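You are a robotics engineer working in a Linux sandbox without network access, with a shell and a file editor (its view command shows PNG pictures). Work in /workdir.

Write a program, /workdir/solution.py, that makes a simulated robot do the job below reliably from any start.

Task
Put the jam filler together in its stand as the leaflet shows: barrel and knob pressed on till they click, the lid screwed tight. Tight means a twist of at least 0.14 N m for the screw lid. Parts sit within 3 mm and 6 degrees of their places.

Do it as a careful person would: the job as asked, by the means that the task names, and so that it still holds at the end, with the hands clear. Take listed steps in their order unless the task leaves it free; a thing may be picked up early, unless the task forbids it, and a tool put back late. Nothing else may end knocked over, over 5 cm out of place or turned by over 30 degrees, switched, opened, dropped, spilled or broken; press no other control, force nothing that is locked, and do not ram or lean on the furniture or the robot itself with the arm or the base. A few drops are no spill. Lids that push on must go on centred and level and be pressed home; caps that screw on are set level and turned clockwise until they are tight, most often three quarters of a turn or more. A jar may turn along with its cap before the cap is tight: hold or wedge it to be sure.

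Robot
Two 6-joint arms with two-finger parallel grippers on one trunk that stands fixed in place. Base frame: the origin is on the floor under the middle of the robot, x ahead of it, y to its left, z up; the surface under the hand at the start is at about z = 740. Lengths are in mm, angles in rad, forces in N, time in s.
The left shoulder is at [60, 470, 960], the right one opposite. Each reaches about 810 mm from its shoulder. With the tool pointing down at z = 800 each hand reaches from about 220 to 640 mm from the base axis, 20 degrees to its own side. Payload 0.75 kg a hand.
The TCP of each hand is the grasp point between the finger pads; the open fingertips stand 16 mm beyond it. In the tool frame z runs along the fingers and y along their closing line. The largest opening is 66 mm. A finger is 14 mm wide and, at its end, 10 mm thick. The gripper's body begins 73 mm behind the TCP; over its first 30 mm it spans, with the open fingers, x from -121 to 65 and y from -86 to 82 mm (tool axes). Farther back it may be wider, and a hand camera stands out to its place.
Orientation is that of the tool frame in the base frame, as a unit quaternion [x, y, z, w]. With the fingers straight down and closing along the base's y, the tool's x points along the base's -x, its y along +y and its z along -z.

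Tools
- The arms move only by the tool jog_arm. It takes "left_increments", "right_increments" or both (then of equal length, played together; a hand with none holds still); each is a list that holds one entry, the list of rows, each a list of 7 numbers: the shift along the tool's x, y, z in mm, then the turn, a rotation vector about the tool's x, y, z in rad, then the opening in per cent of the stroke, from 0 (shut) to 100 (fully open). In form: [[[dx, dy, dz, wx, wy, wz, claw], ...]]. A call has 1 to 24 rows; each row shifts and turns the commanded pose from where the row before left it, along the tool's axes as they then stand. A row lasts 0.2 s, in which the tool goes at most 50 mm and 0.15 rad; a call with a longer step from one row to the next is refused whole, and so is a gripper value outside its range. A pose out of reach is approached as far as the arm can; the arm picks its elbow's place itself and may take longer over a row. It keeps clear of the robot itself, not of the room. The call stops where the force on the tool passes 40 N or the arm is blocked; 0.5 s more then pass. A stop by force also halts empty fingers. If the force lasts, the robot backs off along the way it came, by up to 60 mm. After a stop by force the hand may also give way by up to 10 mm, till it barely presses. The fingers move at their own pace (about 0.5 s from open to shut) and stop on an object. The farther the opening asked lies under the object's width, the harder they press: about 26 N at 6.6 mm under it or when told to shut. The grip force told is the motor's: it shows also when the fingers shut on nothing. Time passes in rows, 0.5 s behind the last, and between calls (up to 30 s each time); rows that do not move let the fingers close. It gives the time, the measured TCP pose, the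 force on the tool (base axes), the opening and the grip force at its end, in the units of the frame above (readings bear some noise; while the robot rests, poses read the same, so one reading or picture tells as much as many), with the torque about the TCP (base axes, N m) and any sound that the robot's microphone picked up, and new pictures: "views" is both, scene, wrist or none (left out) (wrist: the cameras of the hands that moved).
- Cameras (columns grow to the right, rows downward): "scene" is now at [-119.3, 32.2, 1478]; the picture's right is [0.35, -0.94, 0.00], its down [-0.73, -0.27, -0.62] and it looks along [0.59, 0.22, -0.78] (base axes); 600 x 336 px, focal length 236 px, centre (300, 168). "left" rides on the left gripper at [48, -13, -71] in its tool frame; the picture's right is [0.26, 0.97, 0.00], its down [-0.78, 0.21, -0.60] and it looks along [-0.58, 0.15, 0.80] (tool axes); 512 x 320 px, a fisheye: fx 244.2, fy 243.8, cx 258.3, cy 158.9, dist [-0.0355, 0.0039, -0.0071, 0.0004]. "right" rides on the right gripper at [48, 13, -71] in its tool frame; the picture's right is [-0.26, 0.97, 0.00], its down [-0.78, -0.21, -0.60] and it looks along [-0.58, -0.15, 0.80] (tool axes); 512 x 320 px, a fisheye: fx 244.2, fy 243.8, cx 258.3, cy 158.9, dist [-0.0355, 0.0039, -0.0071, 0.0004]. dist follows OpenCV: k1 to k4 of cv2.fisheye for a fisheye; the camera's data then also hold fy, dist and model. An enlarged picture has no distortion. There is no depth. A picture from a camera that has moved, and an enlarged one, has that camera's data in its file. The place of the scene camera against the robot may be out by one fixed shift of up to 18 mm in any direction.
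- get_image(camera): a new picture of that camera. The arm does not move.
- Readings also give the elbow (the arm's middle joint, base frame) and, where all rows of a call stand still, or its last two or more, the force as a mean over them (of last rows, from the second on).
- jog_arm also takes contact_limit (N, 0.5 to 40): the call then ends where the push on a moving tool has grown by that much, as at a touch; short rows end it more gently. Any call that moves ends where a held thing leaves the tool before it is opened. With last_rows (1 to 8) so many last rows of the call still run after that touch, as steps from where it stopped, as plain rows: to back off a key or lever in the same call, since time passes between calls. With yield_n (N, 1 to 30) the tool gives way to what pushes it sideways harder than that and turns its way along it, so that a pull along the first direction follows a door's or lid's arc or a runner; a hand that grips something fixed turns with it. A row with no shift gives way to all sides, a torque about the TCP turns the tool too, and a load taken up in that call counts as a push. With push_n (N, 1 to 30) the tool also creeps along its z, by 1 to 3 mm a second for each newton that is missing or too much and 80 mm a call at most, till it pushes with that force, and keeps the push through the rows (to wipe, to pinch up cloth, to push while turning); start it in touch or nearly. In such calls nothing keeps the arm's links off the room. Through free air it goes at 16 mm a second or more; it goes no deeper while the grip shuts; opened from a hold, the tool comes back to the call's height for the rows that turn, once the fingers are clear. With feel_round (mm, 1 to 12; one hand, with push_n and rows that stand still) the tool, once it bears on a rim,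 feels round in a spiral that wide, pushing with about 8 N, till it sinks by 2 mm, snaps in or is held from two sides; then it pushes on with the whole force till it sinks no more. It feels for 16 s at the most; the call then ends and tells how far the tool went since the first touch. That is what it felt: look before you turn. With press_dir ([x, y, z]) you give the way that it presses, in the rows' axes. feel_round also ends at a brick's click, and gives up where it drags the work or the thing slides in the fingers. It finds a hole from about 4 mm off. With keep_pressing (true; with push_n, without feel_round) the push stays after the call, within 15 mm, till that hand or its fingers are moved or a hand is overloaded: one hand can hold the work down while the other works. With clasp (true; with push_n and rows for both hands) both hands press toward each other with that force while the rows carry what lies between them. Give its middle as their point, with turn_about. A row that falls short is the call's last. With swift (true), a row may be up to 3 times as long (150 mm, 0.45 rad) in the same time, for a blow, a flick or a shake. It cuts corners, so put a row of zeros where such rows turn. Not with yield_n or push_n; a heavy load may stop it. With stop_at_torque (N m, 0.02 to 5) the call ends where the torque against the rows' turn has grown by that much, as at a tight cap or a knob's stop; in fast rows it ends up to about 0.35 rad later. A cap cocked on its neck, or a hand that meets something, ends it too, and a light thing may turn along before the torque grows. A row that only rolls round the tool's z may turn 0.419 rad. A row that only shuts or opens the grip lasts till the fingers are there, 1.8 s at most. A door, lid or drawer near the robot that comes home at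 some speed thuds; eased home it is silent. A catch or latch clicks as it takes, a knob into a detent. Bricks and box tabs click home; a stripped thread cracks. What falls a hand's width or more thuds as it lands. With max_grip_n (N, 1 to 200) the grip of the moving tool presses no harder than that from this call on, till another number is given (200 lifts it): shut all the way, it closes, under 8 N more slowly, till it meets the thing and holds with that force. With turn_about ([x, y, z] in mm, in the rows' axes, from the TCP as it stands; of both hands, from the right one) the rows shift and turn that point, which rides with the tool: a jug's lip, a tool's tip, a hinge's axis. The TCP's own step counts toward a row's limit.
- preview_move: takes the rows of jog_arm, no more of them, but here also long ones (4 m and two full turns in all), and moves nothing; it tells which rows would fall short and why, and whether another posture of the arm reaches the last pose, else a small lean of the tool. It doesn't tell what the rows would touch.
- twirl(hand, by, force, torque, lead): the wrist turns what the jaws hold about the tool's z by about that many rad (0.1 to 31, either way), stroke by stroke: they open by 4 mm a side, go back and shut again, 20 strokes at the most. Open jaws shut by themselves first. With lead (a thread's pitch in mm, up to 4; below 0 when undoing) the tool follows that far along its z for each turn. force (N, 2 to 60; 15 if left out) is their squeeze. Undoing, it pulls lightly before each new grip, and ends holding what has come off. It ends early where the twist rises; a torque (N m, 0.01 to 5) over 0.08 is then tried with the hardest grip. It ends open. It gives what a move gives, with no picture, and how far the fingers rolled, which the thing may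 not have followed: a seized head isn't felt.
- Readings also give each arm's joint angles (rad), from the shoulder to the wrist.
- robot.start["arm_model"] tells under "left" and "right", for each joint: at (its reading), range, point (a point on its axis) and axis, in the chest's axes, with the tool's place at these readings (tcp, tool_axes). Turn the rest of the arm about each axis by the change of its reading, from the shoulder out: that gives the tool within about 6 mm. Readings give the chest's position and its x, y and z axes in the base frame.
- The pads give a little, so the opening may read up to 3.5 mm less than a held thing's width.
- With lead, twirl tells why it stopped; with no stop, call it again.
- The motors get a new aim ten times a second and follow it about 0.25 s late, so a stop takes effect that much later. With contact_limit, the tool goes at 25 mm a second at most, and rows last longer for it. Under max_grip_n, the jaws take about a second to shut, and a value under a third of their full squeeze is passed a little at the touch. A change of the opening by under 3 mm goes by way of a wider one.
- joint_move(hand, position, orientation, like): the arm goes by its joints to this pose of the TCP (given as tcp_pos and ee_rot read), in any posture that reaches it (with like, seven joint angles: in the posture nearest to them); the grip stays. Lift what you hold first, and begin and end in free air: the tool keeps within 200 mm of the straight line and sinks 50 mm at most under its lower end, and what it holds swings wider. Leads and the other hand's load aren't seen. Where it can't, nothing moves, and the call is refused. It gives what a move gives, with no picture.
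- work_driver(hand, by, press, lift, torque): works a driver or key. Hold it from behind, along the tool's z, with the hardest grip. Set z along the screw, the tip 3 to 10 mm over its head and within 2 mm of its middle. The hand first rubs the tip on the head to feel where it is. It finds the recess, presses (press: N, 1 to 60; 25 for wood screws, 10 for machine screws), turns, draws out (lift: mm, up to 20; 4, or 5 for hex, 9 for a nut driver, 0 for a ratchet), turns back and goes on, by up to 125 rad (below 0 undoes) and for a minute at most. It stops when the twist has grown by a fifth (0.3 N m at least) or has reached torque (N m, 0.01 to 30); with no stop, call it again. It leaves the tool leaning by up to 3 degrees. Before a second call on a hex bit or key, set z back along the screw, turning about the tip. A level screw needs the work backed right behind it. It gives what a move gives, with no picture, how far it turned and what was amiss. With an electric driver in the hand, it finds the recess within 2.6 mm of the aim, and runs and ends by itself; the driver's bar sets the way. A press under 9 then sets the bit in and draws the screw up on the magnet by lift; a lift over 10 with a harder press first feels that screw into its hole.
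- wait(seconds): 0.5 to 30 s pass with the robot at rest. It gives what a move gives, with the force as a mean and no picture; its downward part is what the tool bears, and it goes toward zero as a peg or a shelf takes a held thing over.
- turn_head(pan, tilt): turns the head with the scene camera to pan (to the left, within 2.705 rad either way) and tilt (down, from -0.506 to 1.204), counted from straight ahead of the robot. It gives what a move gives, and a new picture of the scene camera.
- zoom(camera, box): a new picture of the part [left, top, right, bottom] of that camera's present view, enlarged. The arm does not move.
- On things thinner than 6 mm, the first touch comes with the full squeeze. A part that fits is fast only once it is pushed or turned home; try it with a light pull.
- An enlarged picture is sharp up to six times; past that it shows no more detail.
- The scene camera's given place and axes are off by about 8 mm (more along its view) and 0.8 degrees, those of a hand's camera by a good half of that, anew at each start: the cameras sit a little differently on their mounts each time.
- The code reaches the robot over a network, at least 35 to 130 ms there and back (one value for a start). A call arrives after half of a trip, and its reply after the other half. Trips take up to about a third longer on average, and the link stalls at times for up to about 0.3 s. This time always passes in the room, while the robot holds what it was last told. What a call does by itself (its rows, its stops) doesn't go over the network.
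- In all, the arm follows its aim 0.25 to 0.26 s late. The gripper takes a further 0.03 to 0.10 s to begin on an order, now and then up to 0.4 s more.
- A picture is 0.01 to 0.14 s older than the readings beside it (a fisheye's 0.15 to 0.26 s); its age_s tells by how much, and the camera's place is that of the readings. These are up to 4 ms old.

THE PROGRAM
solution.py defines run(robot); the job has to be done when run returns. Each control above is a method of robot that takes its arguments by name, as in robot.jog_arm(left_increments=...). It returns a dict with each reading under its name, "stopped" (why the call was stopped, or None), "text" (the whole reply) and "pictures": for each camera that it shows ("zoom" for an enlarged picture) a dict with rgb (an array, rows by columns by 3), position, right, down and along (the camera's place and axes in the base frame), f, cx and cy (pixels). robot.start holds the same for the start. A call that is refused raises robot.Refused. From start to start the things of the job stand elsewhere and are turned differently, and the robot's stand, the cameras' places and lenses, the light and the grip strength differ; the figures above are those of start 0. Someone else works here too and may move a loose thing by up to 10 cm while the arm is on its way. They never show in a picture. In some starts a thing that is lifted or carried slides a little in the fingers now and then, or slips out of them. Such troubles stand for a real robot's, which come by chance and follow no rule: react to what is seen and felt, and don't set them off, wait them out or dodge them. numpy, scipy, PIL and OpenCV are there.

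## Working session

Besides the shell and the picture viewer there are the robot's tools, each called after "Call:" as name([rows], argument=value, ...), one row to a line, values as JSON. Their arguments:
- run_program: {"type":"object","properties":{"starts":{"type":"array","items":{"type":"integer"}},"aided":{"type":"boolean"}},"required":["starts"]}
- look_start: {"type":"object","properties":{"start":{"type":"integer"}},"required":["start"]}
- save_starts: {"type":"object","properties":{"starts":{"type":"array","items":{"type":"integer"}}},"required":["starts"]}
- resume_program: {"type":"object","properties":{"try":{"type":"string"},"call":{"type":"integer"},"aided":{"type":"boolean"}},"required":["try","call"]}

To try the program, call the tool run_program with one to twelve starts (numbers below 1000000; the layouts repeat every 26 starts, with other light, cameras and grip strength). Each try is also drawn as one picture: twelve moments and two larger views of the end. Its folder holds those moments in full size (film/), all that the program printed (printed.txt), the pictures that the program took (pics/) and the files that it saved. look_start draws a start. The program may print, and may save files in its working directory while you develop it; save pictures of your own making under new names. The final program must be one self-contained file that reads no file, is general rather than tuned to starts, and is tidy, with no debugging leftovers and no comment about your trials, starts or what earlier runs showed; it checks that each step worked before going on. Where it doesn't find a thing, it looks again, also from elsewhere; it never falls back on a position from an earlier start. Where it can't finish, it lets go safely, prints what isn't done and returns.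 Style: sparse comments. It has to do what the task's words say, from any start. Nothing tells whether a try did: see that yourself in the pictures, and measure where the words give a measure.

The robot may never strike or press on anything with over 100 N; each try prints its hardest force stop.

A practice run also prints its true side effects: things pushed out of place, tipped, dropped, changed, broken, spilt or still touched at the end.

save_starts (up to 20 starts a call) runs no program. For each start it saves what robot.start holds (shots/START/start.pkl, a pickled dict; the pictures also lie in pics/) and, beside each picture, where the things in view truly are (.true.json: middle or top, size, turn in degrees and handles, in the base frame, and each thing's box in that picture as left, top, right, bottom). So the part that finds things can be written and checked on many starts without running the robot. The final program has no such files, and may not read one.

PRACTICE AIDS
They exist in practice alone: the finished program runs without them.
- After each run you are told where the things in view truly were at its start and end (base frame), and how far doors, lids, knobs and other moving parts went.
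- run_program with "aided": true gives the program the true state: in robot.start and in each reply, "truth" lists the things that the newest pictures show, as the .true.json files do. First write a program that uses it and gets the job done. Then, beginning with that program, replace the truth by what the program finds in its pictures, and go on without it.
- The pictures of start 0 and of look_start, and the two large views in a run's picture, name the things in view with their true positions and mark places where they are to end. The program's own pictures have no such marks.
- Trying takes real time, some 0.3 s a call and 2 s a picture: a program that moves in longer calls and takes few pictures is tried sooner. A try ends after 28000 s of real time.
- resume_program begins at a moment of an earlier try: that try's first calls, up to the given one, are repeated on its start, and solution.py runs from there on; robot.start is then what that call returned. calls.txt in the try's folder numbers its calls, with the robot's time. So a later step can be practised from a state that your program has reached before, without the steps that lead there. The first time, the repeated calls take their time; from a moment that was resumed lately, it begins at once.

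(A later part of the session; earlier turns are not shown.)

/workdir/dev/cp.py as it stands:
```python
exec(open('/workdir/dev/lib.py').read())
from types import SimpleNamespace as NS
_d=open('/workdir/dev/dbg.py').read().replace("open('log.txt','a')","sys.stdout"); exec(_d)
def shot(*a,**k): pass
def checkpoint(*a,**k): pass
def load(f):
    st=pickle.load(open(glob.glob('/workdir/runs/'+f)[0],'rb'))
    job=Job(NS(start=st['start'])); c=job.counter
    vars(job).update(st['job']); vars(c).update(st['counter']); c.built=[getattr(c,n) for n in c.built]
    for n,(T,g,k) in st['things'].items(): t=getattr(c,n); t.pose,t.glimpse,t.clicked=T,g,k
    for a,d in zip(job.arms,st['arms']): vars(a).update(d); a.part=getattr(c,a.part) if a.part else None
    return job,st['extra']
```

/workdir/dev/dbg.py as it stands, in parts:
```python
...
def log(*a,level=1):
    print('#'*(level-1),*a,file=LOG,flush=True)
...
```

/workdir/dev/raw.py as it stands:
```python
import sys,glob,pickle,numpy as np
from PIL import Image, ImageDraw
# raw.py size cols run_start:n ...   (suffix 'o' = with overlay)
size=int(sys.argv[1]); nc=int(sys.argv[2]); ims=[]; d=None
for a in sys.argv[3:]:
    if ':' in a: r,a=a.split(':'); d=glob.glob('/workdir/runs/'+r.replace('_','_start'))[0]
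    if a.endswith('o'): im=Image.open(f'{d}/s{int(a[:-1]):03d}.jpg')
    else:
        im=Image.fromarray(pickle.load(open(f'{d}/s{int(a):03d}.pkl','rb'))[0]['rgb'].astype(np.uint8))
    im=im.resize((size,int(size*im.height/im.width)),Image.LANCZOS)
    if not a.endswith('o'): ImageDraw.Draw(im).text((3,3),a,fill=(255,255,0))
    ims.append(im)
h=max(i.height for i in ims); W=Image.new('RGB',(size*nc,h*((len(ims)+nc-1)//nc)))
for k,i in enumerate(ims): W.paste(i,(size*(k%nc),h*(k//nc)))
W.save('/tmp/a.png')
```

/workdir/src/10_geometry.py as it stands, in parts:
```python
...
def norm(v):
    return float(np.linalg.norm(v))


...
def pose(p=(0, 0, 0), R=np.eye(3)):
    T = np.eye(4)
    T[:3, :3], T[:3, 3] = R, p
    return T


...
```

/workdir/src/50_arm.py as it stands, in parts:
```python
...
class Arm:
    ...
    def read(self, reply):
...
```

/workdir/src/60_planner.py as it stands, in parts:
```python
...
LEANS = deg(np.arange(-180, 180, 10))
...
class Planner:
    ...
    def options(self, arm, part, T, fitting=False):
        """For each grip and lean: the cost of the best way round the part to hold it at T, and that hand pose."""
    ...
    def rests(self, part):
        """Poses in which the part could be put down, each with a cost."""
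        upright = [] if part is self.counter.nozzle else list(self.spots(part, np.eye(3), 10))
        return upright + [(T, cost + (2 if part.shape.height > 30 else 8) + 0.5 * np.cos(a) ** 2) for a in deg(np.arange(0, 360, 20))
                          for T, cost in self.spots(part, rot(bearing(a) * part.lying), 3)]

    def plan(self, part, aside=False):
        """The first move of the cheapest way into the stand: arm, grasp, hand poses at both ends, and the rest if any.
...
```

View /tmp/a.png

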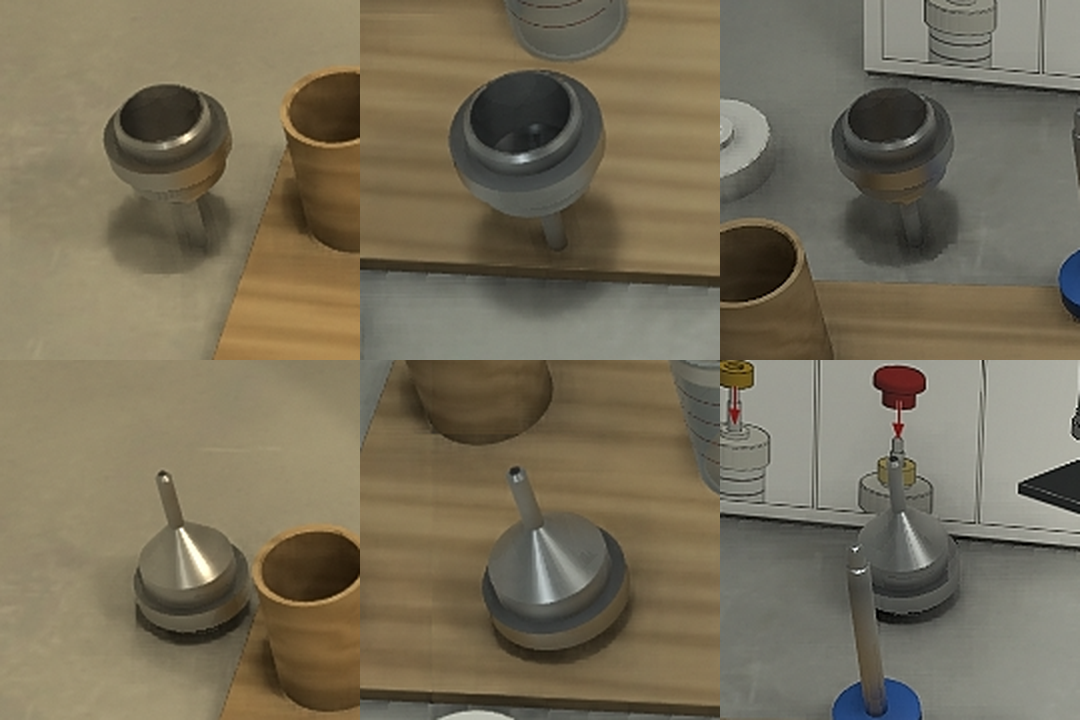

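```bash
cd /workdir && for d in runs/02[3-8]_start*; do python3 - $d <<'E'
import sys,re,numpy as np
last={}
for l in open(sys.argv[1]+'/log.txt'):
    m=re.match(r' survey (\w+) ([\d.]+) \(array\(\[(.*?)\]\), (\d+)\)',l)
    if m:
        p=np.array([float(x) for x in m[3].split(',')]); t=int(m[4]); n=m[1]
        if n in last and (np.linalg.norm(p-last[n][0])>32 or abs(t-last[n][1])>25): print(sys.argv[1][5:],n,last[n][0],last[n][1],'->',p,t,m[2], 'picked' if n+'!' in last else '')
        last[n]=(p,t)
    m=re.match(r' plan (\w+)',l)
    if m: cur=m[1]
    if l.startswith(' gripped'): last[cur+'!']=1
E
done 2>&1 | head -70; python3 dev/raw.py 1100 1 028_12:$(for f in runs/028_start12/s*.pkl; do python3 -c "
import pickle,sys
if pickle.load(open('$f','rb'))[3]=='survey': print(int('$f'[-7:-4]))"; done | sed -n 2p)o
```

```text
023_start23 barrel [491.6 126.4 789.2] 1 -> [ 397.2 -131.9  792.6] 1 0.66 picked
023_start6 barrel [488.6 250.8 789.3] 1 -> [302.3 -27.1 780.4] 1 0.77 picked
024_start12 nozzle [504.1 292.4 781. ] 0 -> [331.  -40.7 758. ] 68 0.72 picked
024_start13 collar [555.6 158.3 746.3] 1 -> [ 357.4 -158.2  758.6] 1 0.80 picked
024_start18 nozzle [557.6 237.8 781. ] 0 -> [327.6  34.5 757.9] 69 0.72 picked
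024_start25 knob [513.4  47.6 760.5] 0 -> [480.   55.7 760.6] 1 0.87 
024_start25 collar [490.9 250.6 755.1] 0 -> [457.7 254.8 755.2] 1 0.84 
024_start25 barrel [558.2 330.2 780.2] 1 -> [522.7 332.6 780.4] 1 0.63 
024_start4 knob [431.3  47.5 751.6] 1 -> [504.5   2.2 751.6] 0 0.90 
024_start5 nozzle [500.4 156.8 790. ] 0 -> [360.1  39.2 757.8] 69 0.72 picked
024_start8 nozzle [491.6 161.3 790. ] 1 -> [3.423e+02 2.000e-01 7.577e+02] 69 0.63 picked
024_start8 collar [336.6  74.1 753.3] 30 -> [277.1 115.2 746.1] 0 0.81 
024_start8 nozzle [3.423e+02 2.000e-01 7.577e+02] 69 -> [273.6  54.8 781.3] 179 0.73 picked
028_start0 nozzle [552.7 306.4 781. ] 1 -> [595.7 305.1 781.1] 180 0.77 
028_start12 nozzle [504.3 292.6 781. ] 0 -> [391.8  57.7 792.5] 170 0.53 picked
028_start13 nozzle [550.6 336.  781. ] 0 -> [509.  -32.9 757.5] 69 0.73 picked
028_start15 nozzle [356.4 201.7 790. ] 0 -> [378.8 279.4 790.1] 180 0.81 
028_start17 lid [493.9 316.9 760.1] 0 -> [354.1 -73.9 751.3] 1 0.84 picked
028_start18 nozzle [557.8 237.8 781. ] 0 -> [621.6 142.2 782. ] 177 0.48 
028_start18 knob [319.5 136.6 756.2] 58 -> [314.3 138.  755. ] 20 0.87 
028_start18 knob [314.5 137.7 754.4] 16 -> [319.5 136.6 756.2] 58 0.87 
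028_start21 knob [629.  227.7 751.6] 1 -> [632.7 290.8 751.5] 0 0.89 
028_start22 nozzle [382.1 110.9 781. ] 1 -> [367.6 134.  757.3] 70 0.68 
028_start22 lid [344.2 305.5 751.6] 1 -> [666.3   5.4 766.4] 43 0.73 picked
028_start22 lid [666.3   5.4 766.4] 43 -> [ 557.1 -186.7  916. ] 0 0.62 picked
028_start5 nozzle [500.4 156.8 790. ] 0 -> [280.5 -29.2 756.2] 68 0.64 picked
```

View /tmp/a.png

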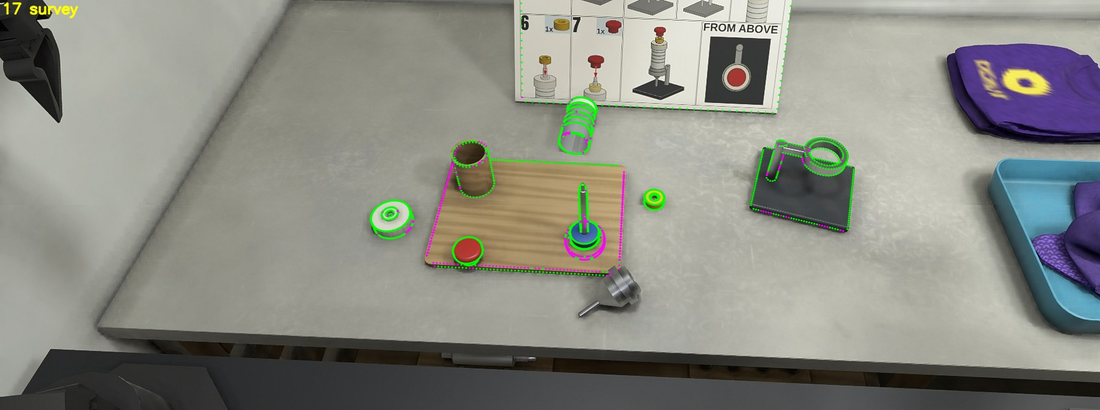

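```bash
cd /workdir && grep -v '^#' runs/028_start22/log.txt | sed -n 27,200p | cut -c1-170 | grep -v -E '^   press|lowered' | head -150
```

```text
 plan nozzle: right grip 0 lean 30 cost 0.7+3.1+0.0 None
 sight nozzle 0.12 [-18.4  12.8 -20.5] tilt 3.7 hover -20.6
 TROUBLE the nozzle is not where it was
 checkpoint trouble 61
 survey board 0.77 [484.7 195.8 739. ]
 survey stand 0.78 [ 555.1 -189.1  742.4]
 survey knob 0.85 (array([495.8,  13.6, 751.6]), 1)
 survey collar 0.78 (array([558.4, 110.8, 755.2]), 1)
 survey piston 0.78 (array([451. , 425.4, 752.3]), 99)
 survey lid 0.81 (array([344.2, 305.5, 751.6]), 1)
   on the stand? 0.27
 survey nozzle 0.68 (array([367.6, 134. , 757.3]), 70)
 survey barrel 0.73 (array([616.8, 366.8, 763.8]), 91)
 plan nozzle: left grip 0 lean -70 cost 0.0+0.7+10.9 (array([362. ,  74.5, 743.2]), array([ 0. , -0.9,  0.3]))
 sight nozzle 0.75 [-2.6  2.4 -0.1] tilt 68.8 hover -0.5
 sight nozzle 0.76 [-0.  -0.6  0. ] tilt 69.1 hover -0.3
 gripped 51.1 force 33.4
 load 0.75 [-2.4 -0.4 -1. ] [ 0.1 -0.1  0. ]
 checkpoint nozzle 103
 plan nozzle: right grip 0 lean 40 cost 1.7+3.7+0.0 None
 sight nozzle 0.64 [11.8 -0.2 -0.4] tilt 69.1 hover -0.8
 sight nozzle 0.68 [ 0.1 -0.  -0.4] tilt 69.3 hover -1.1
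 gripped 50.9 force 32.7
 load 0.78 [ 0.  -0.1 -0.4] [-0.4  0.5  0.2]
 assembly 0.73 [-0.6 -1.7  0.6] tilt 0.1
 load 0.72 [-0.1 -0.  -0.4] [0.  0.1 0.2]
 assembly 0.69 [-0.   0.3 -0. ] tilt 0.1
 miss [-1.4 -0.7  0.3]
 load 0.72 [ 0.2  0.4 -0.1] [ 0.2 -0.   0.2]
 assembly 0.69 [0.1 0.4 0.2] tilt 0.1
 miss [0.1 0.5 0.2]
 checkpoint nozzle 156
 assembly 0.73 [ 1.1 -0.3 -0.1] tilt 0.3
 inspect nozzle 0.69 [ 0.3  0.1 -0. ] tilt 0.4
 plan barrel: left grip 0 lean 110 cost 0.5+0.2+11.9 (array([348.3,  73.6, 762.9]), array([ 0.3, -0.9,  0. ]))
 sight barrel 0.78 [ 6.6  0.5 -1.1] tilt 90.1 hover -0.4
 sight barrel 0.80 [-0.2  0.1 -0.1] tilt 90.0 hover -0.4
 gripped 44.2 force 33.1
 load 0.78 [ 1.1  0.1 -0. ] [ 0.5 -0.5 -0.1]
 checkpoint barrel 191
 plan barrel: right grip 0 lean 60 cost 1.7+1.7+3.1 (array([410., -96., 740.]), array([0., 0., 1.]))
 sight barrel 0.77 [11.3 -1.  -1.1] tilt 90.4 hover -1.0
 sight barrel 0.86 [-0.2  0.   0. ] tilt 90.2 hover -0.9
 gripped 44.2 force 32.7
 load 0.87 [-0.4  0.2  0. ] [-0.4  0.1  0.4]
 checkpoint barrel 217
 plan barrel: right grip 0 lean 10 cost 0.0+0.1+0.0 None
 sight barrel 0.68 [ 1.6 -0.4 -0.1] tilt 0.4 hover -0.1
 sight barrel 0.74 [-0.2  0.3  0.1] tilt 0.4 hover -0.0
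 gripped 44.7 force 32.6
 load 0.78 [ 0.7 -1.   0.6] [ 0.4  0.1 -0.2]
 assembly 0.68 [-0.2 -0.6 -0.6] tilt 0.3
 load 0.78 [ 0.1 -0.1 -0.2] [-0.1 -0.  -0.1]
 assembly 0.68 [-0.1  0.   0.2] tilt 0.3
 miss [-0.4 -0.2  0.2]
 HEARD snap
 checkpoint barrel 253
 assembly 0.66 [ 0.1 -0.2 -0.8] tilt 0.4
 inspect barrel 0.75 [ 1.2 -0.   0.9] tilt 0.6
 plan piston: left grip 0 lean 70 cost 1.7+2.2+4.8 (array([350.,  60., 740.]), array([0., 0., 1.]))
 sight piston 0.84 [7.3 3.3 0.9] tilt 99.3 hover 1.0
 sight piston 0.83 [-0.   0.6  0.5] tilt 99.7 hover 1.2
 gripped 8.6 force 33.0
 load 0.87 [-0.6 -1.5  1.8] [ 0.1 -1.5 -0.3]
 checkpoint piston 283
 plan piston: right grip 0 lean 20 cost 0.1+1.7+0.0 None
 sight piston 0.69 [12.6 -2.  -0.1] tilt 0.3 hover -0.2
 sight piston 0.69 [-1.2 -0.1 -1.1] tilt 1.5 hover -1.6
 gripped 8.5 force 32.8
 load 0.74 [-4.3 -0.9  0. ] [ 0.4 -1.8 -0.1]
 assembly 0.65 [ 1.5 -0.3 -0.1] tilt 0.7
   parts 0.72 [ 0.1  0.  -0. ] tilt 0.5
 load 0.77 [ 0.4 -0.1 -0.1] [ 0.2 -0.1 -0. ]
 assembly 0.60 [-0.7  0.4  0.5] tilt 0.4
   parts 0.66 [-0.2 -0.   0.8] tilt 0.3
 miss [-0.3  0.1  0.8]
 checkpoint piston 344
 assembly 0.62 [0.3 0.  0.5] tilt 0.4
   parts 0.67 [ 0.1 -0.  -0.2] tilt 0.4
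 inspect piston 0.74 [ 0.  -0.2 -0.2] tilt 0.2
 plan lid: left grip 0 lean 0 cost 0.2+0.1+5.3 (array([362.,  48., 740.]), array([0., 0., 1.]))
 sight lid 0.87 [ 2.   3.7 -0.2] tilt 0.0 hover 0.3
 sight lid 0.75 [ 0.3 -0.1 -0. ] tilt 0.1 hover 0.3
 gripped 53.0 force 32.9
 load 0.80 [ 0.7 -0.  -0.4] [0.  0.5 0.2]
 checkpoint lid 373
 plan lid: right grip 0 lean 20 cost 0.4+2.0+0.0 None
 sight lid 0.79 [13.  -0.9  0.5] tilt 0.6 hover -8.2
 sight lid 0.76 [-0.4  0.  -0.2] tilt 0.7 hover -8.3
 gripped 52.6 force 32.8
 load 0.66 [-0.3 -1.3 -0.1] [ 0.7 -0.8 -0.2]
 assembly 0.63 [-0.4 -0.6  0.2] tilt 0.4
   parts 0.64 [ 0.2  0.3 -0.3] tilt 0.5
 load 0.63 [ 0.4  0.5 -0.2] [-0.1  0.2  0. ]
 assembly 0.61 [-0.2  0.2  0.4] tilt 0.4
   parts 0.69 [ 0.1  0.1 -0.2] tilt 0.4
 miss [ 0.   0.1 -0.3]
 checkpoint lid 416
 assembly 0.62 [-0.7 -0.1  0.6] tilt 0.1
   parts 0.61 [ 0.5  0.1 -0.5] tilt 0.5
 inspect lid 0.59 [-0.1  0.1  6.3] tilt 0.3
 stroke right pitch 4 span 14
 sight lid 0.74 [-0.5  0.1 -0.5] tilt 0.7 hover 156.1
 sight lid 0.68 [-0.3  0.9 -0.1] tilt 0.3 hover 156.2
 sight lid 0.62 [-0.4  0.8 -1.6] tilt 0.6 hover 154.5
 sight lid 0.63 [-0.5 -0.2 -1.3] tilt 0.6 hover 153.2
 sight lid 0.64 [-0.1 -0.2 -1.4] tilt 0.5 hover 151.8
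 TROUBLE the right hand does not get to its place
 checkpoint trouble 517
 survey board 0.81 [484.6 195.8 739.2]
 survey stand 0.63 [ 555.6 -189.2  741.9]
 survey knob 0.85 (array([495.9,  13.6, 751.6]), 0)
 survey collar 0.78 (array([558.3, 110.8, 755.2]), 1)
 survey lid 0.73 (array([666.3,   5.4, 766.4]), 43)
 TROUBLE no hand can bring the lid to the stand
 checkpoint trouble 529
 survey board 0.81 [484.6 195.8 739.1]
 survey stand 0.63 [ 555.7 -189.2  741.8]
 survey knob 0.84 (array([495.9,  13.6, 751.6]), 0)
 survey collar 0.78 (array([558.3, 110.8, 755.2]), 1)
   on the stand? 0.84
 survey lid 0.62 (array([ 557.1, -186.7,  916. ]), 0)
 assembly 0.64 [ 0.2 -3.4 -0.2] tilt 0.4
   parts 0.65 [ 0.3  0.1 -0.3] tilt 0.5
 inspect lid 0.58 [-0.4 -0.1  2.4] tilt 0.3
```

```bash
cd /workdir && sed -n 30,75p runs/028_start12/log.txt | cut -c1-150; python3 dev/raw.py 500 2 028_12:15o 16o
```

```text
 adjust [-0.7 -0.1 -0.  -0.4 -2.9  3.1  0.3 -0.2  0.1 -1.1 -2.4  0.6] [11.9  6.  -0.6] [ 0.2 -0.3  0.3] cost 3.8
 gauge left 0.97 [ 1.8 -4.5 -6.6]
#    [s10]
 calibrate left 0.80 [ 0.7 -5.2  3.9] [-0.8 -0.5 -0.2]
#    [s11]
 adjust [-0.8 -0.1 -0.  -0.4 -2.9  3.2  0.8 -0.2  0.2 -1.8 -2.3  2. ] [11.5  5.8 -0.2] [ 0.1 -0.3  0.3] cost 5.1
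 calibrate left 0.75 [1.5 1.  0.2] [ 0.4  0.1 -0. ]
#    [s12]
 adjust [-0.8 -0.1  0.  -0.4 -2.9  3.2  0.8 -0.2  0.3 -1.9 -2.3  2.2] [11.3  5.7 -0.3] [ 0.1 -0.3  0.3] cost 5.8
 checkpoint calibrated 55
 plan nozzle: left grip 0 lean 70 cost 2.2+0.6+10.7 (array([300.8,  60.2, 743.1]), array([ 0.3, -0.9,  0.3]))
 sight nozzle 0.73 [-0.1 -6.1  1.7] tilt 0.3 hover 1.7
#    [s13]
#   settle [ 1.9 -1.4  1.9] [-0.5 -0.1  0.1]
#   settle [-0.9  0.2  0.6] [ 0.   0.3 -0.5]
 sight nozzle 0.74 [0.5 0.1 0.2] tilt 0.2 hover 1.9
#    [s14]
#   settle [2.7 1.3 0. ] [ 0.  -0.   0.3]
#   settle [-0.2  0.8 -0.1] [-0.2 -0.  -0.1]
 gripped 50.6 force 32.7
 load 0.70 [ 1.1 -0.8 -1.5] [ 0.5 -0.3 -1.2]
#    [s15]
#   lower 9.0 9.8 [ 0.1 -0.9] [-0.1  0.3  0.1] 
#   lower 7.0 4.5 [-1.5  2.1] [-3.   5.8  0.2] 
#   lower 5.0 5.5 [-0.8  0.1] [ 1.  -0.9 -2.4] 
#   lower 3.0 4.7 [ 0.2 -0.8] [ 0.2 -0.4  0.3] 
#   lower 1.0 2.4 [ 0.2 -0.6] [ 0.9 -1.   1.5] 
#   lower -1.0 0.8 [ 0.4 -0.7] [ 0.6 -0.9  7.2] 
#   lower -3.0 0.7 [ 0.6 -1.1] [ 0.3 -0.2 14.2] 
   lowered to 0.7 [ 0.6 -1.1] [ 0.3 -0.2 14.2]
   press 0 0.1 [-0.1 -0.2] [-2.9  5.6  5.3] 0.14 0.03 
 checkpoint nozzle 85
 plan nozzle: right grip 0 lean 40 cost 1.5+3.7+0.0 None
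 sight nozzle 0.24 [18.7  1.8  5.7] tilt 69.9 hover 5.4
#    [s16]
 TROUBLE the nozzle is not where it was
 checkpoint trouble 91
 survey board 0.79 [443.4 136.5 755.7]
 survey stand 0.79 [ 505.6 -261.   755. ]
 survey knob 0.92 (array([372.1, 210.9, 760.6]), 0)
 survey collar 0.81 (array([487.8, -36.4, 746.1]), 0)
 survey piston 0.86 (array([412.8,  59.4, 805.6]), 0)
 survey lid 0.78 (array([430.8, 332.1, 751.1]), 0)
   on the stand? 0.33
 survey nozzle 0.53 (array([391.8,  57.7, 792.5]), 170)
#   band 0.07672481854756674 -0.0038498830795292704
```

View /tmp/a.png

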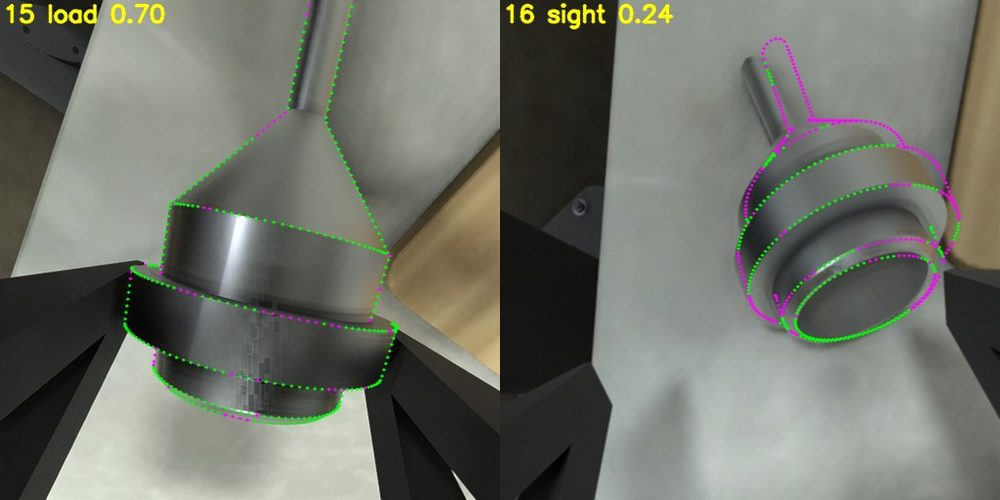

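```bash
cd /workdir && cat > /tmp/p.py <<'E'
exec(open('/workdir/dev/cp.py').read())
for f in ('028_start0/cp076*','028_start15/cp074*','028_start18/cp072*'):
    job,_=load(f); c=job.counter; p=c.nozzle; pl=job.planner
    p.grips=[(69,52),(16,7),(22,7)]
    print(f,p.pose[:3,3],np.degrees(p.tilt))
    for arm in job.arms:
        costs,h=pl.options(arm,p,p.pose)
        for i in range(len(p.grips)): print(' start',arm.side,i,{int(round(np.degrees(l))):round(float(k),1) for l,k in zip(LEANS,costs[i]) if np.isfinite(k)})
    rs=pl.rests(p)
    for arm in job.arms:
        costs=np.min([pl.options(arm,p,T)[0] for T,_ in rs],0)
        for i in range(len(p.grips)): print(' rest',arm.side,i,{int(round(np.degrees(l))):round(float(k),1) for l,k in zip(LEANS,costs[i]) if np.isfinite(k)})
    try: pl.plan(p)
    except Trouble as e: print(e)
E
OMP_NUM_THREADS=1 python3 /tmp/p.py
```

```text
028_start0/cp076* [595.5 304.9 822.1] 179.63202818218747
 start right 0 {}
 start right 1 {}
 start right 2 {}
 start left 0 {-180: 2.0, -170: 1.4, -160: 0.6, -150: 0.6, -140: 1.0, -130: 2.3, 150: 1.7, 160: 1.3, 170: 1.7}
 start left 1 {-180: 0.6, -170: 0.3, -160: 0.4, -150: 0.7, -140: 1.2, -130: 1.6, -120: 2.2, -110: 2.8, 120: 7.3, 130: 3.0, 140: 2.4, 150: 1.8, 160: 1.3, 170: 1.0}
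 start left 2 {-180: 0.9, -170: 0.7, -160: 0.8, -150: 1.0, -140: 1.5, -130: 1.9, -120: 2.5, -110: 3.2, 130: 3.4, 140: 2.7, 150: 2.1, 160: 1.6, 170: 1.3}
 rest right 0 {-110: 3.9, -100: 1.7, -90: 1.2, -80: 0.9, -70: 0.1, -60: 0.0, -50: 0.2, -40: 0.7, -30: 1.3, -20: 2.4, 30: 2.7, 40: 3.2, 50: 1.4, 60: 0.7, 70: 0.5, 80: 0.2, 90: 0.2, 100: 0.5, 110: 0.9, 120: 1.7, 130: 4.7}
 rest right 1 {-110: 5.2, -100: 4.7, -90: 3.5, -80: 1.1, -70: 1.0, -60: 1.0, -50: 0.8, -40: 1.2, -30: 1.7, -20: 3.4, 40: 2.6, 50: 1.6, 60: 1.7, 70: 0.6, 80: 0.5, 90: 0.8, 100: 1.1, 110: 1.9, 120: 3.2}
 rest right 2 {-110: 5.0, -100: 3.9, -90: 2.8, -80: 1.4, -70: 1.3, -60: 1.1, -50: 0.9, -40: 1.2, -30: 1.7, -20: 3.3, 30: 7.0, 40: 2.8, 50: 1.8, 60: 1.7, 70: 0.9, 80: 0.7, 90: 0.9, 100: 1.1, 110: 2.6, 120: 3.6}
 rest left 0 {-110: 2.7, -100: 1.5, -90: 1.0, -80: 0.6, -70: 0.0, -60: 0.0, -50: 0.1, -40: 0.5, -30: 0.9, -20: 2.2, -10: 4.5, 30: 2.5, 40: 1.5, 50: 1.0, 60: 0.6, 70: 0.2, 80: 0.1, 90: 0.1, 100: 0.4, 110: 0.9, 120: 1.5, 130: 3.6}
 rest left 1 {-110: 4.6, -100: 1.9, -90: 1.4, -80: 1.0, -70: 0.7, -60: 0.6, -50: 0.6, -40: 1.1, -30: 1.6, -20: 3.4, 30: 6.2, 40: 1.9, 50: 1.4, 60: 1.0, 70: 0.4, 80: 0.5, 90: 0.7, 100: 1.1, 110: 2.3}
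 rest left 2 {-110: 4.4, -100: 2.2, -90: 1.6, -80: 1.2, -70: 0.9, -60: 0.7, -50: 0.7, -40: 1.1, -30: 1.6, -20: 3.3, 30: 6.1, 40: 2.2, 50: 1.7, 60: 1.3, 70: 0.6, 80: 0.6, 90: 0.8, 100: 1.1, 110: 2.0, 120: 5.5}
 plan nozzle: left grip 1 lean -110 cost 2.8+4.7+14.8 (array([424.6,  88.7, 752.2]), array([0.8, 0.5, 0.3]))
028_start15/cp074* [378.9 279.5 831.1] 179.77521952566156
 start right 0 {}
 start right 1 {}
 start right 2 {}
 start left 0 {-180: 1.3, -170: 1.2, -160: 0.8, -150: 0.9, -140: 1.3, -130: 2.4, -120: 4.4, 140: 3.1, 150: 1.8, 160: 1.3, 170: 1.3}
 start left 1 {-180: 0.3, -170: 0.4, -160: 0.6, -150: 0.9, -140: 1.2, -130: 1.5, -120: 1.9, -110: 2.5, 120: 4.4, 130: 2.7, 140: 2.2, 150: 1.6, 160: 1.1, 170: 0.7}
 start left 2 {-180: 0.6, -170: 0.7, -160: 0.9, -150: 1.2, -140: 1.5, -130: 1.8, -120: 2.2, -110: 2.8, 120: 5.9, 130: 3.1, 140: 2.5, 150: 2.0, 160: 1.4, 170: 1.0}
 rest right 0 {-110: 2.5, -100: 1.3, -90: 0.8, -80: 0.4, -70: 0.0, -60: 0.1, -50: 0.3, -40: 0.6, -30: 0.9, -20: 1.3, -10: 3.2, 30: 2.5, 40: 1.4, 50: 0.9, 60: 0.4, 70: 0.0, 80: 0.0, 90: 0.3, 100: 0.6, 110: 0.9, 120: 1.3, 130: 3.3}
 rest right 1 {-100: 1.7, -90: 1.2, -80: 0.8, -70: 0.4, -60: 0.5, -50: 0.8, -40: 1.2, -30: 1.5, -20: 3.1, 40: 1.7, 50: 1.1, 60: 0.7, 70: 0.4, 80: 0.6, 90: 0.9, 100: 1.2, 110: 1.5, 120: 3.1}
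 rest right 2 {-100: 2.0, -90: 1.5, -80: 1.0, -70: 0.6, -60: 0.7, -50: 0.9, -40: 1.2, -30: 1.6, -20: 3.0, 40: 2.0, 50: 1.4, 60: 1.0, 70: 0.6, 80: 0.8, 90: 1.0, 100: 1.2, 110: 1.5, 120: 3.0}
 rest left 0 {-110: 4.5, -100: 2.5, -90: 2.6, -80: 3.2, -60: 1.4, -50: 0.6, -40: 0.6, -30: 2.0, -20: 4.2, 30: 4.2, 40: 2.8, 50: 2.4, 60: 2.0, 70: 2.3, 90: 1.6, 100: 1.0, 110: 1.7, 120: 2.2, 130: 4.6}
 rest left 1 {-100: 4.7, -90: 2.8, -80: 2.6, -70: 5.1, -50: 5.4, -40: 2.2, -30: 2.3, 40: 5.2, 50: 5.4, 80: 2.0, 90: 1.2, 100: 1.6, 110: 4.3}
 rest left 2 {-100: 4.1, -90: 2.7, -80: 3.6, -50: 3.4, -40: 2.0, -30: 2.2, -20: 6.2, 40: 4.2, 50: 3.8, 80: 2.2, 90: 1.4, 100: 1.6, 110: 3.3, 120: 6.2}
 plan nozzle: left grip 2 lean 120 cost 5.9+6.5+19.6 (array([518. ,  86.5, 743.2]), array([ 0. , -0.9,  0.3]))
028_start18/cp072* [619.2 141.6 822.9] 176.65032161308142
 start right 0 {}
 start right 1 {}
 start right 2 {}
 start left 0 {-140: 3.5, -130: 3.8, 140: 6.5}
 start left 1 {-160: 1.6, -150: 2.3, -140: 2.2, -130: 2.1, -120: 2.8, -110: 4.1, 120: 7.4, 130: 3.6, 140: 3.4, 150: 3.3, 160: 3.2}
 start left 2 {-160: 2.6, -150: 2.9, -140: 2.6, -130: 2.5, -120: 3.2, -110: 5.3, 130: 4.2, 140: 3.9, 150: 3.8, 160: 4.3}
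 rest right 0 {-110: 2.7, -100: 1.6, -90: 0.9, -80: 0.4, -70: 0.0, -60: 0.0, -50: 0.2, -40: 0.5, -30: 1.0, -20: 1.5, -10: 3.6, 30: 2.7, 40: 1.6, 50: 1.1, 60: 0.5, 70: 0.0, 80: 0.0, 90: 0.1, 100: 0.5, 110: 0.9, 120: 1.5, 130: 3.6}
 rest right 1 {-100: 1.9, -90: 1.4, -80: 0.9, -70: 0.5, -60: 0.5, -50: 0.7, -40: 1.0, -30: 1.7, -20: 3.3, 40: 2.1, 50: 1.3, 60: 0.8, 70: 0.4, 80: 0.5, 90: 0.7, 100: 1.1, 110: 1.7, 120: 3.4}
 rest right 2 {-100: 2.2, -90: 1.7, -80: 1.1, -70: 0.7, -60: 0.6, -50: 0.8, -40: 1.1, -30: 1.7, -20: 3.2, 40: 2.3, 50: 1.6, 60: 1.0, 70: 0.6, 80: 0.6, 90: 0.8, 100: 1.2, 110: 1.6, 120: 3.3}
 rest left 0 {-110: 3.6, -100: 1.5, -90: 1.0, -80: 0.5, -70: 0.0, -60: 0.0, -50: 0.1, -40: 0.5, -30: 0.9, -20: 1.7, -10: 4.0, 30: 4.2, 40: 1.5, 50: 1.0, 60: 0.5, 70: 0.1, 80: 0.0, 90: 0.2, 100: 0.5, 110: 1.0, 120: 1.7, 130: 4.2}
 rest left 1 {-100: 2.6, -90: 1.3, -80: 0.9, -70: 0.5, -60: 0.5, -50: 0.7, -40: 1.1, -30: 1.7, -20: 3.5, 40: 2.6, 50: 1.3, 60: 0.8, 70: 0.4, 80: 0.5, 90: 0.7, 100: 1.1, 110: 1.7, 120: 4.7}
 rest left 2 {-100: 2.6, -90: 1.6, -80: 1.2, -70: 0.7, -60: 0.7, -50: 0.8, -40: 1.1, -30: 1.8, -20: 3.6, 40: 2.7, 50: 1.6, 60: 1.1, 70: 0.6, 80: 0.6, 90: 0.8, 100: 1.1, 110: 1.8, 120: 3.6}
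 plan nozzle: left grip 1 lean 120 cost 7.4+4.7+16.9 (array([360.1, -29.3, 743.1]), array([ 0.9, -0.2,  0.3]))
```

```bash
cd /workdir && n=$(grep -n 'does not get to its place' runs/028_start22/log.txt | head -1 | cut -d: -f1); sed -n "$((n-48)),$((n))p" runs/028_start22/log.txt | cut -c1-150; cat > /tmp/p.py <<'E'
exec(open('/workdir/dev/cp.py').read())
job,_=load('028_start22/cp517*'); a=job.arms[0]; np.set_printoptions(precision=2); print(a.q,a.command,a.bias,a.way,a.offsets,a.hand)
E
python3 /tmp/p.py; tail -5 runs/028_start22/calls.txt | cut -c1-200; sed -n 505,520p runs/028_start22/calls.txt | cut -c1-250
```

```text
#   settle [-0.1  0.1  3.3] [ 0.1 -0.2 -0.1]
#   settle [ -2.8  -2.2 -13.2] [-0.9  1.2 -0.2]
#   settle [-0.9 -0.   4. ] [ 0.  -0.   0.1]
#   settle [ 0.4 -0.   2.6] [ 0.  -0.3  0.1]
#   settle [0.2 0.1 2.1] [ 0.  -0.2  0.1]
#   lower 3.2 5.1 [-0.4 -0.4] [7.5 3.  0.8] 
#   lower 1.2 2.0 [-0.5 -0.3] [8.8 4.9 3.4] 
#   lower -0.8 2.1 [0.5 0. ] [-8.9 -5.6  2.5] 
#   lower -2.8 2.3 [ 0.3 -0.1] [9.2 4.7 5.6] 
   lowered to 2.3 [ 0.3 -0.1] [9.2 4.7 5.6]
   press 10 3.4 [-0.8  0.6] [-8.5 -3.8 13.1] -1.47 0.05 
   press 10 3.1 [-0.7  0.3] [10.5  4.7 10.5] -0.88 0.07 
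   press 10 2.8 [ 0.2 -0.3] [ 4.7  2.1 23.3] -0.27 0.07 
   press 10 2.4 [ 0.3 -0.8] [ 7.1  3.7 23. ] 0.35 0.04 
   press 10 2.2 [ 0.3 -1.5] [-6.8 -4.7 13.9] 0.95 0.04 
   press 10 2.0 [ 0.1 -1.7] [-7.2 -6.  14.1] 1.35 0.03 
   press 0 2.0 [ 0.2 -1.6] [ 3.   1.  13.1] 1.35 0.00 
 sight lid 0.63 [-0.5 -0.2 -1.3] tilt 0.6 hover 153.2
#    [s67]
#   settle [ 0.6 -2.2 -3.7] [-0.   0.1 -0.1]
#   settle [ 1.1 -1.4  2. ] [ 0.3 -0.4 -0. ]
#   settle [ 1.  -1.   0.9] [ 0.3 -0.3 -0.1]
#   settle [-0.4  0.1  2.3] [ 0.5 -0.  -0. ]
#   settle [0.7 0.8 1.2] [ 0.2 -0.2 -0.1]
#   settle [0.7 0.7 0.4] [-0.1 -0.1 -0.1]
#   settle [0.3 0.3 2.4] [-0.1 -0.  -0.1]
#   settle [ 1.3  1.4 -1.8] [ 0.1 -0.3  0.1]
#   lower 3.5 3.3 [-0.4 -0.7] [8.6 4.2 1.4] 
#   lower 1.5 1.9 [-0.3 -0.5] [-3.6 -2.3  1.1] 
#   lower -0.5 1.6 [-0.  -0.5] [ 5.2  3.2 13.6] 
   lowered to 1.6 [-0.  -0.5] [ 5.2  3.2 13.6]
   press 10 1.7 [-0.3 -0.8] [ 2.2  1.3 13.5] -1.47 -0.05 
   press 10 1.7 [-0.8 -1. ] [10.   4.8  8.7] -0.88 0.03 
   press 10 0.8 [-0.4 -0.8] [ 5.2  3.  20.9] -0.27 0.04 
   press 10 0.8 [-0.5 -0.8] [ 6.1  1.8 18.6] 0.35 0.01 
   press 10 0.7 [-0.7 -0.9] [-3.7 -2.3 11.8] 0.95 0.07 
   press 10 0.5 [-0.6 -0.9] [-4.4 -3.5 11. ] 1.35 0.05 
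   press 0 0.8 [-0.6 -0.7] [-6.  -3.9 -1.5] 1.35 0.02 
 sight lid 0.64 [-0.1 -0.2 -1.4] tilt 0.5 hover 151.8
#    [s68]
#   settle [-0.2 -1.4 -3.6] [0.1 0.1 0. ]
#   settle [ 0.3 -1.5  2. ] [ 0.1 -0.3 -0. ]
#   settle [ 0.2 -0.9  1.6] [ 0.2 -0.3  0. ]
#   settle [1.3 0.2 2.7] [ 0.4 -0.5 -0. ]
#   settle [ 1.2  0.3 -1.3] [ 0.1  0.  -0.1]
#   settle [-0.6 -0.1 -0.7] [-0.1  0.5 -0.1]
#   settle [1.5 1.6 2.7] [ 0.3 -0.2 -0.1]
#   settle [ 1.2  0.8 -1.8] [-0.1 -0.1 -0.1]
 TROUBLE the right hand does not get to its place
[ 0.48  0.88  0.54  0.13  1.7  -1.48] [ 0.47  0.87  0.53  0.13  1.69 -1.48] [ 0.   -0.02  0.03  0.   -0.    0.  ] [-0.13  0.6  -0.6   0.6  -1.    0.6 ] [ 0.01  0.   -0.   -0.06 -0.    0.06] [[   0.33   -0.94   -0.01  556.96]
 [  -0.94   -0.33    0.07 -188.86]
 [  -0.07   -0.01   -1.    950.45]
 [   0.      0.      0.      1.  ]]
701 900.0 s jog_arm
702 901.2 s wait
703 901.3 s zoom
704 905.6 s joint_move
705 905.7 s zoom
505 654.4 s jog_arm
506 659.9 s jog_arm
507 661.5 s jog_arm
508 662.6 s wait
509 662.7 s zoom
510 664.1 s jog_arm
511 664.9 s jog_arm
512 665.7 s jog_arm
513 666.6 s jog_arm
514 667.6 s jog_arm
515 668.6 s jog_arm
516 669.6 s jog_arm
517 670.4 s jog_arm
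518 672.0 s wait
519 673.0 s jog_arm
520 674.0 s joint_move
```

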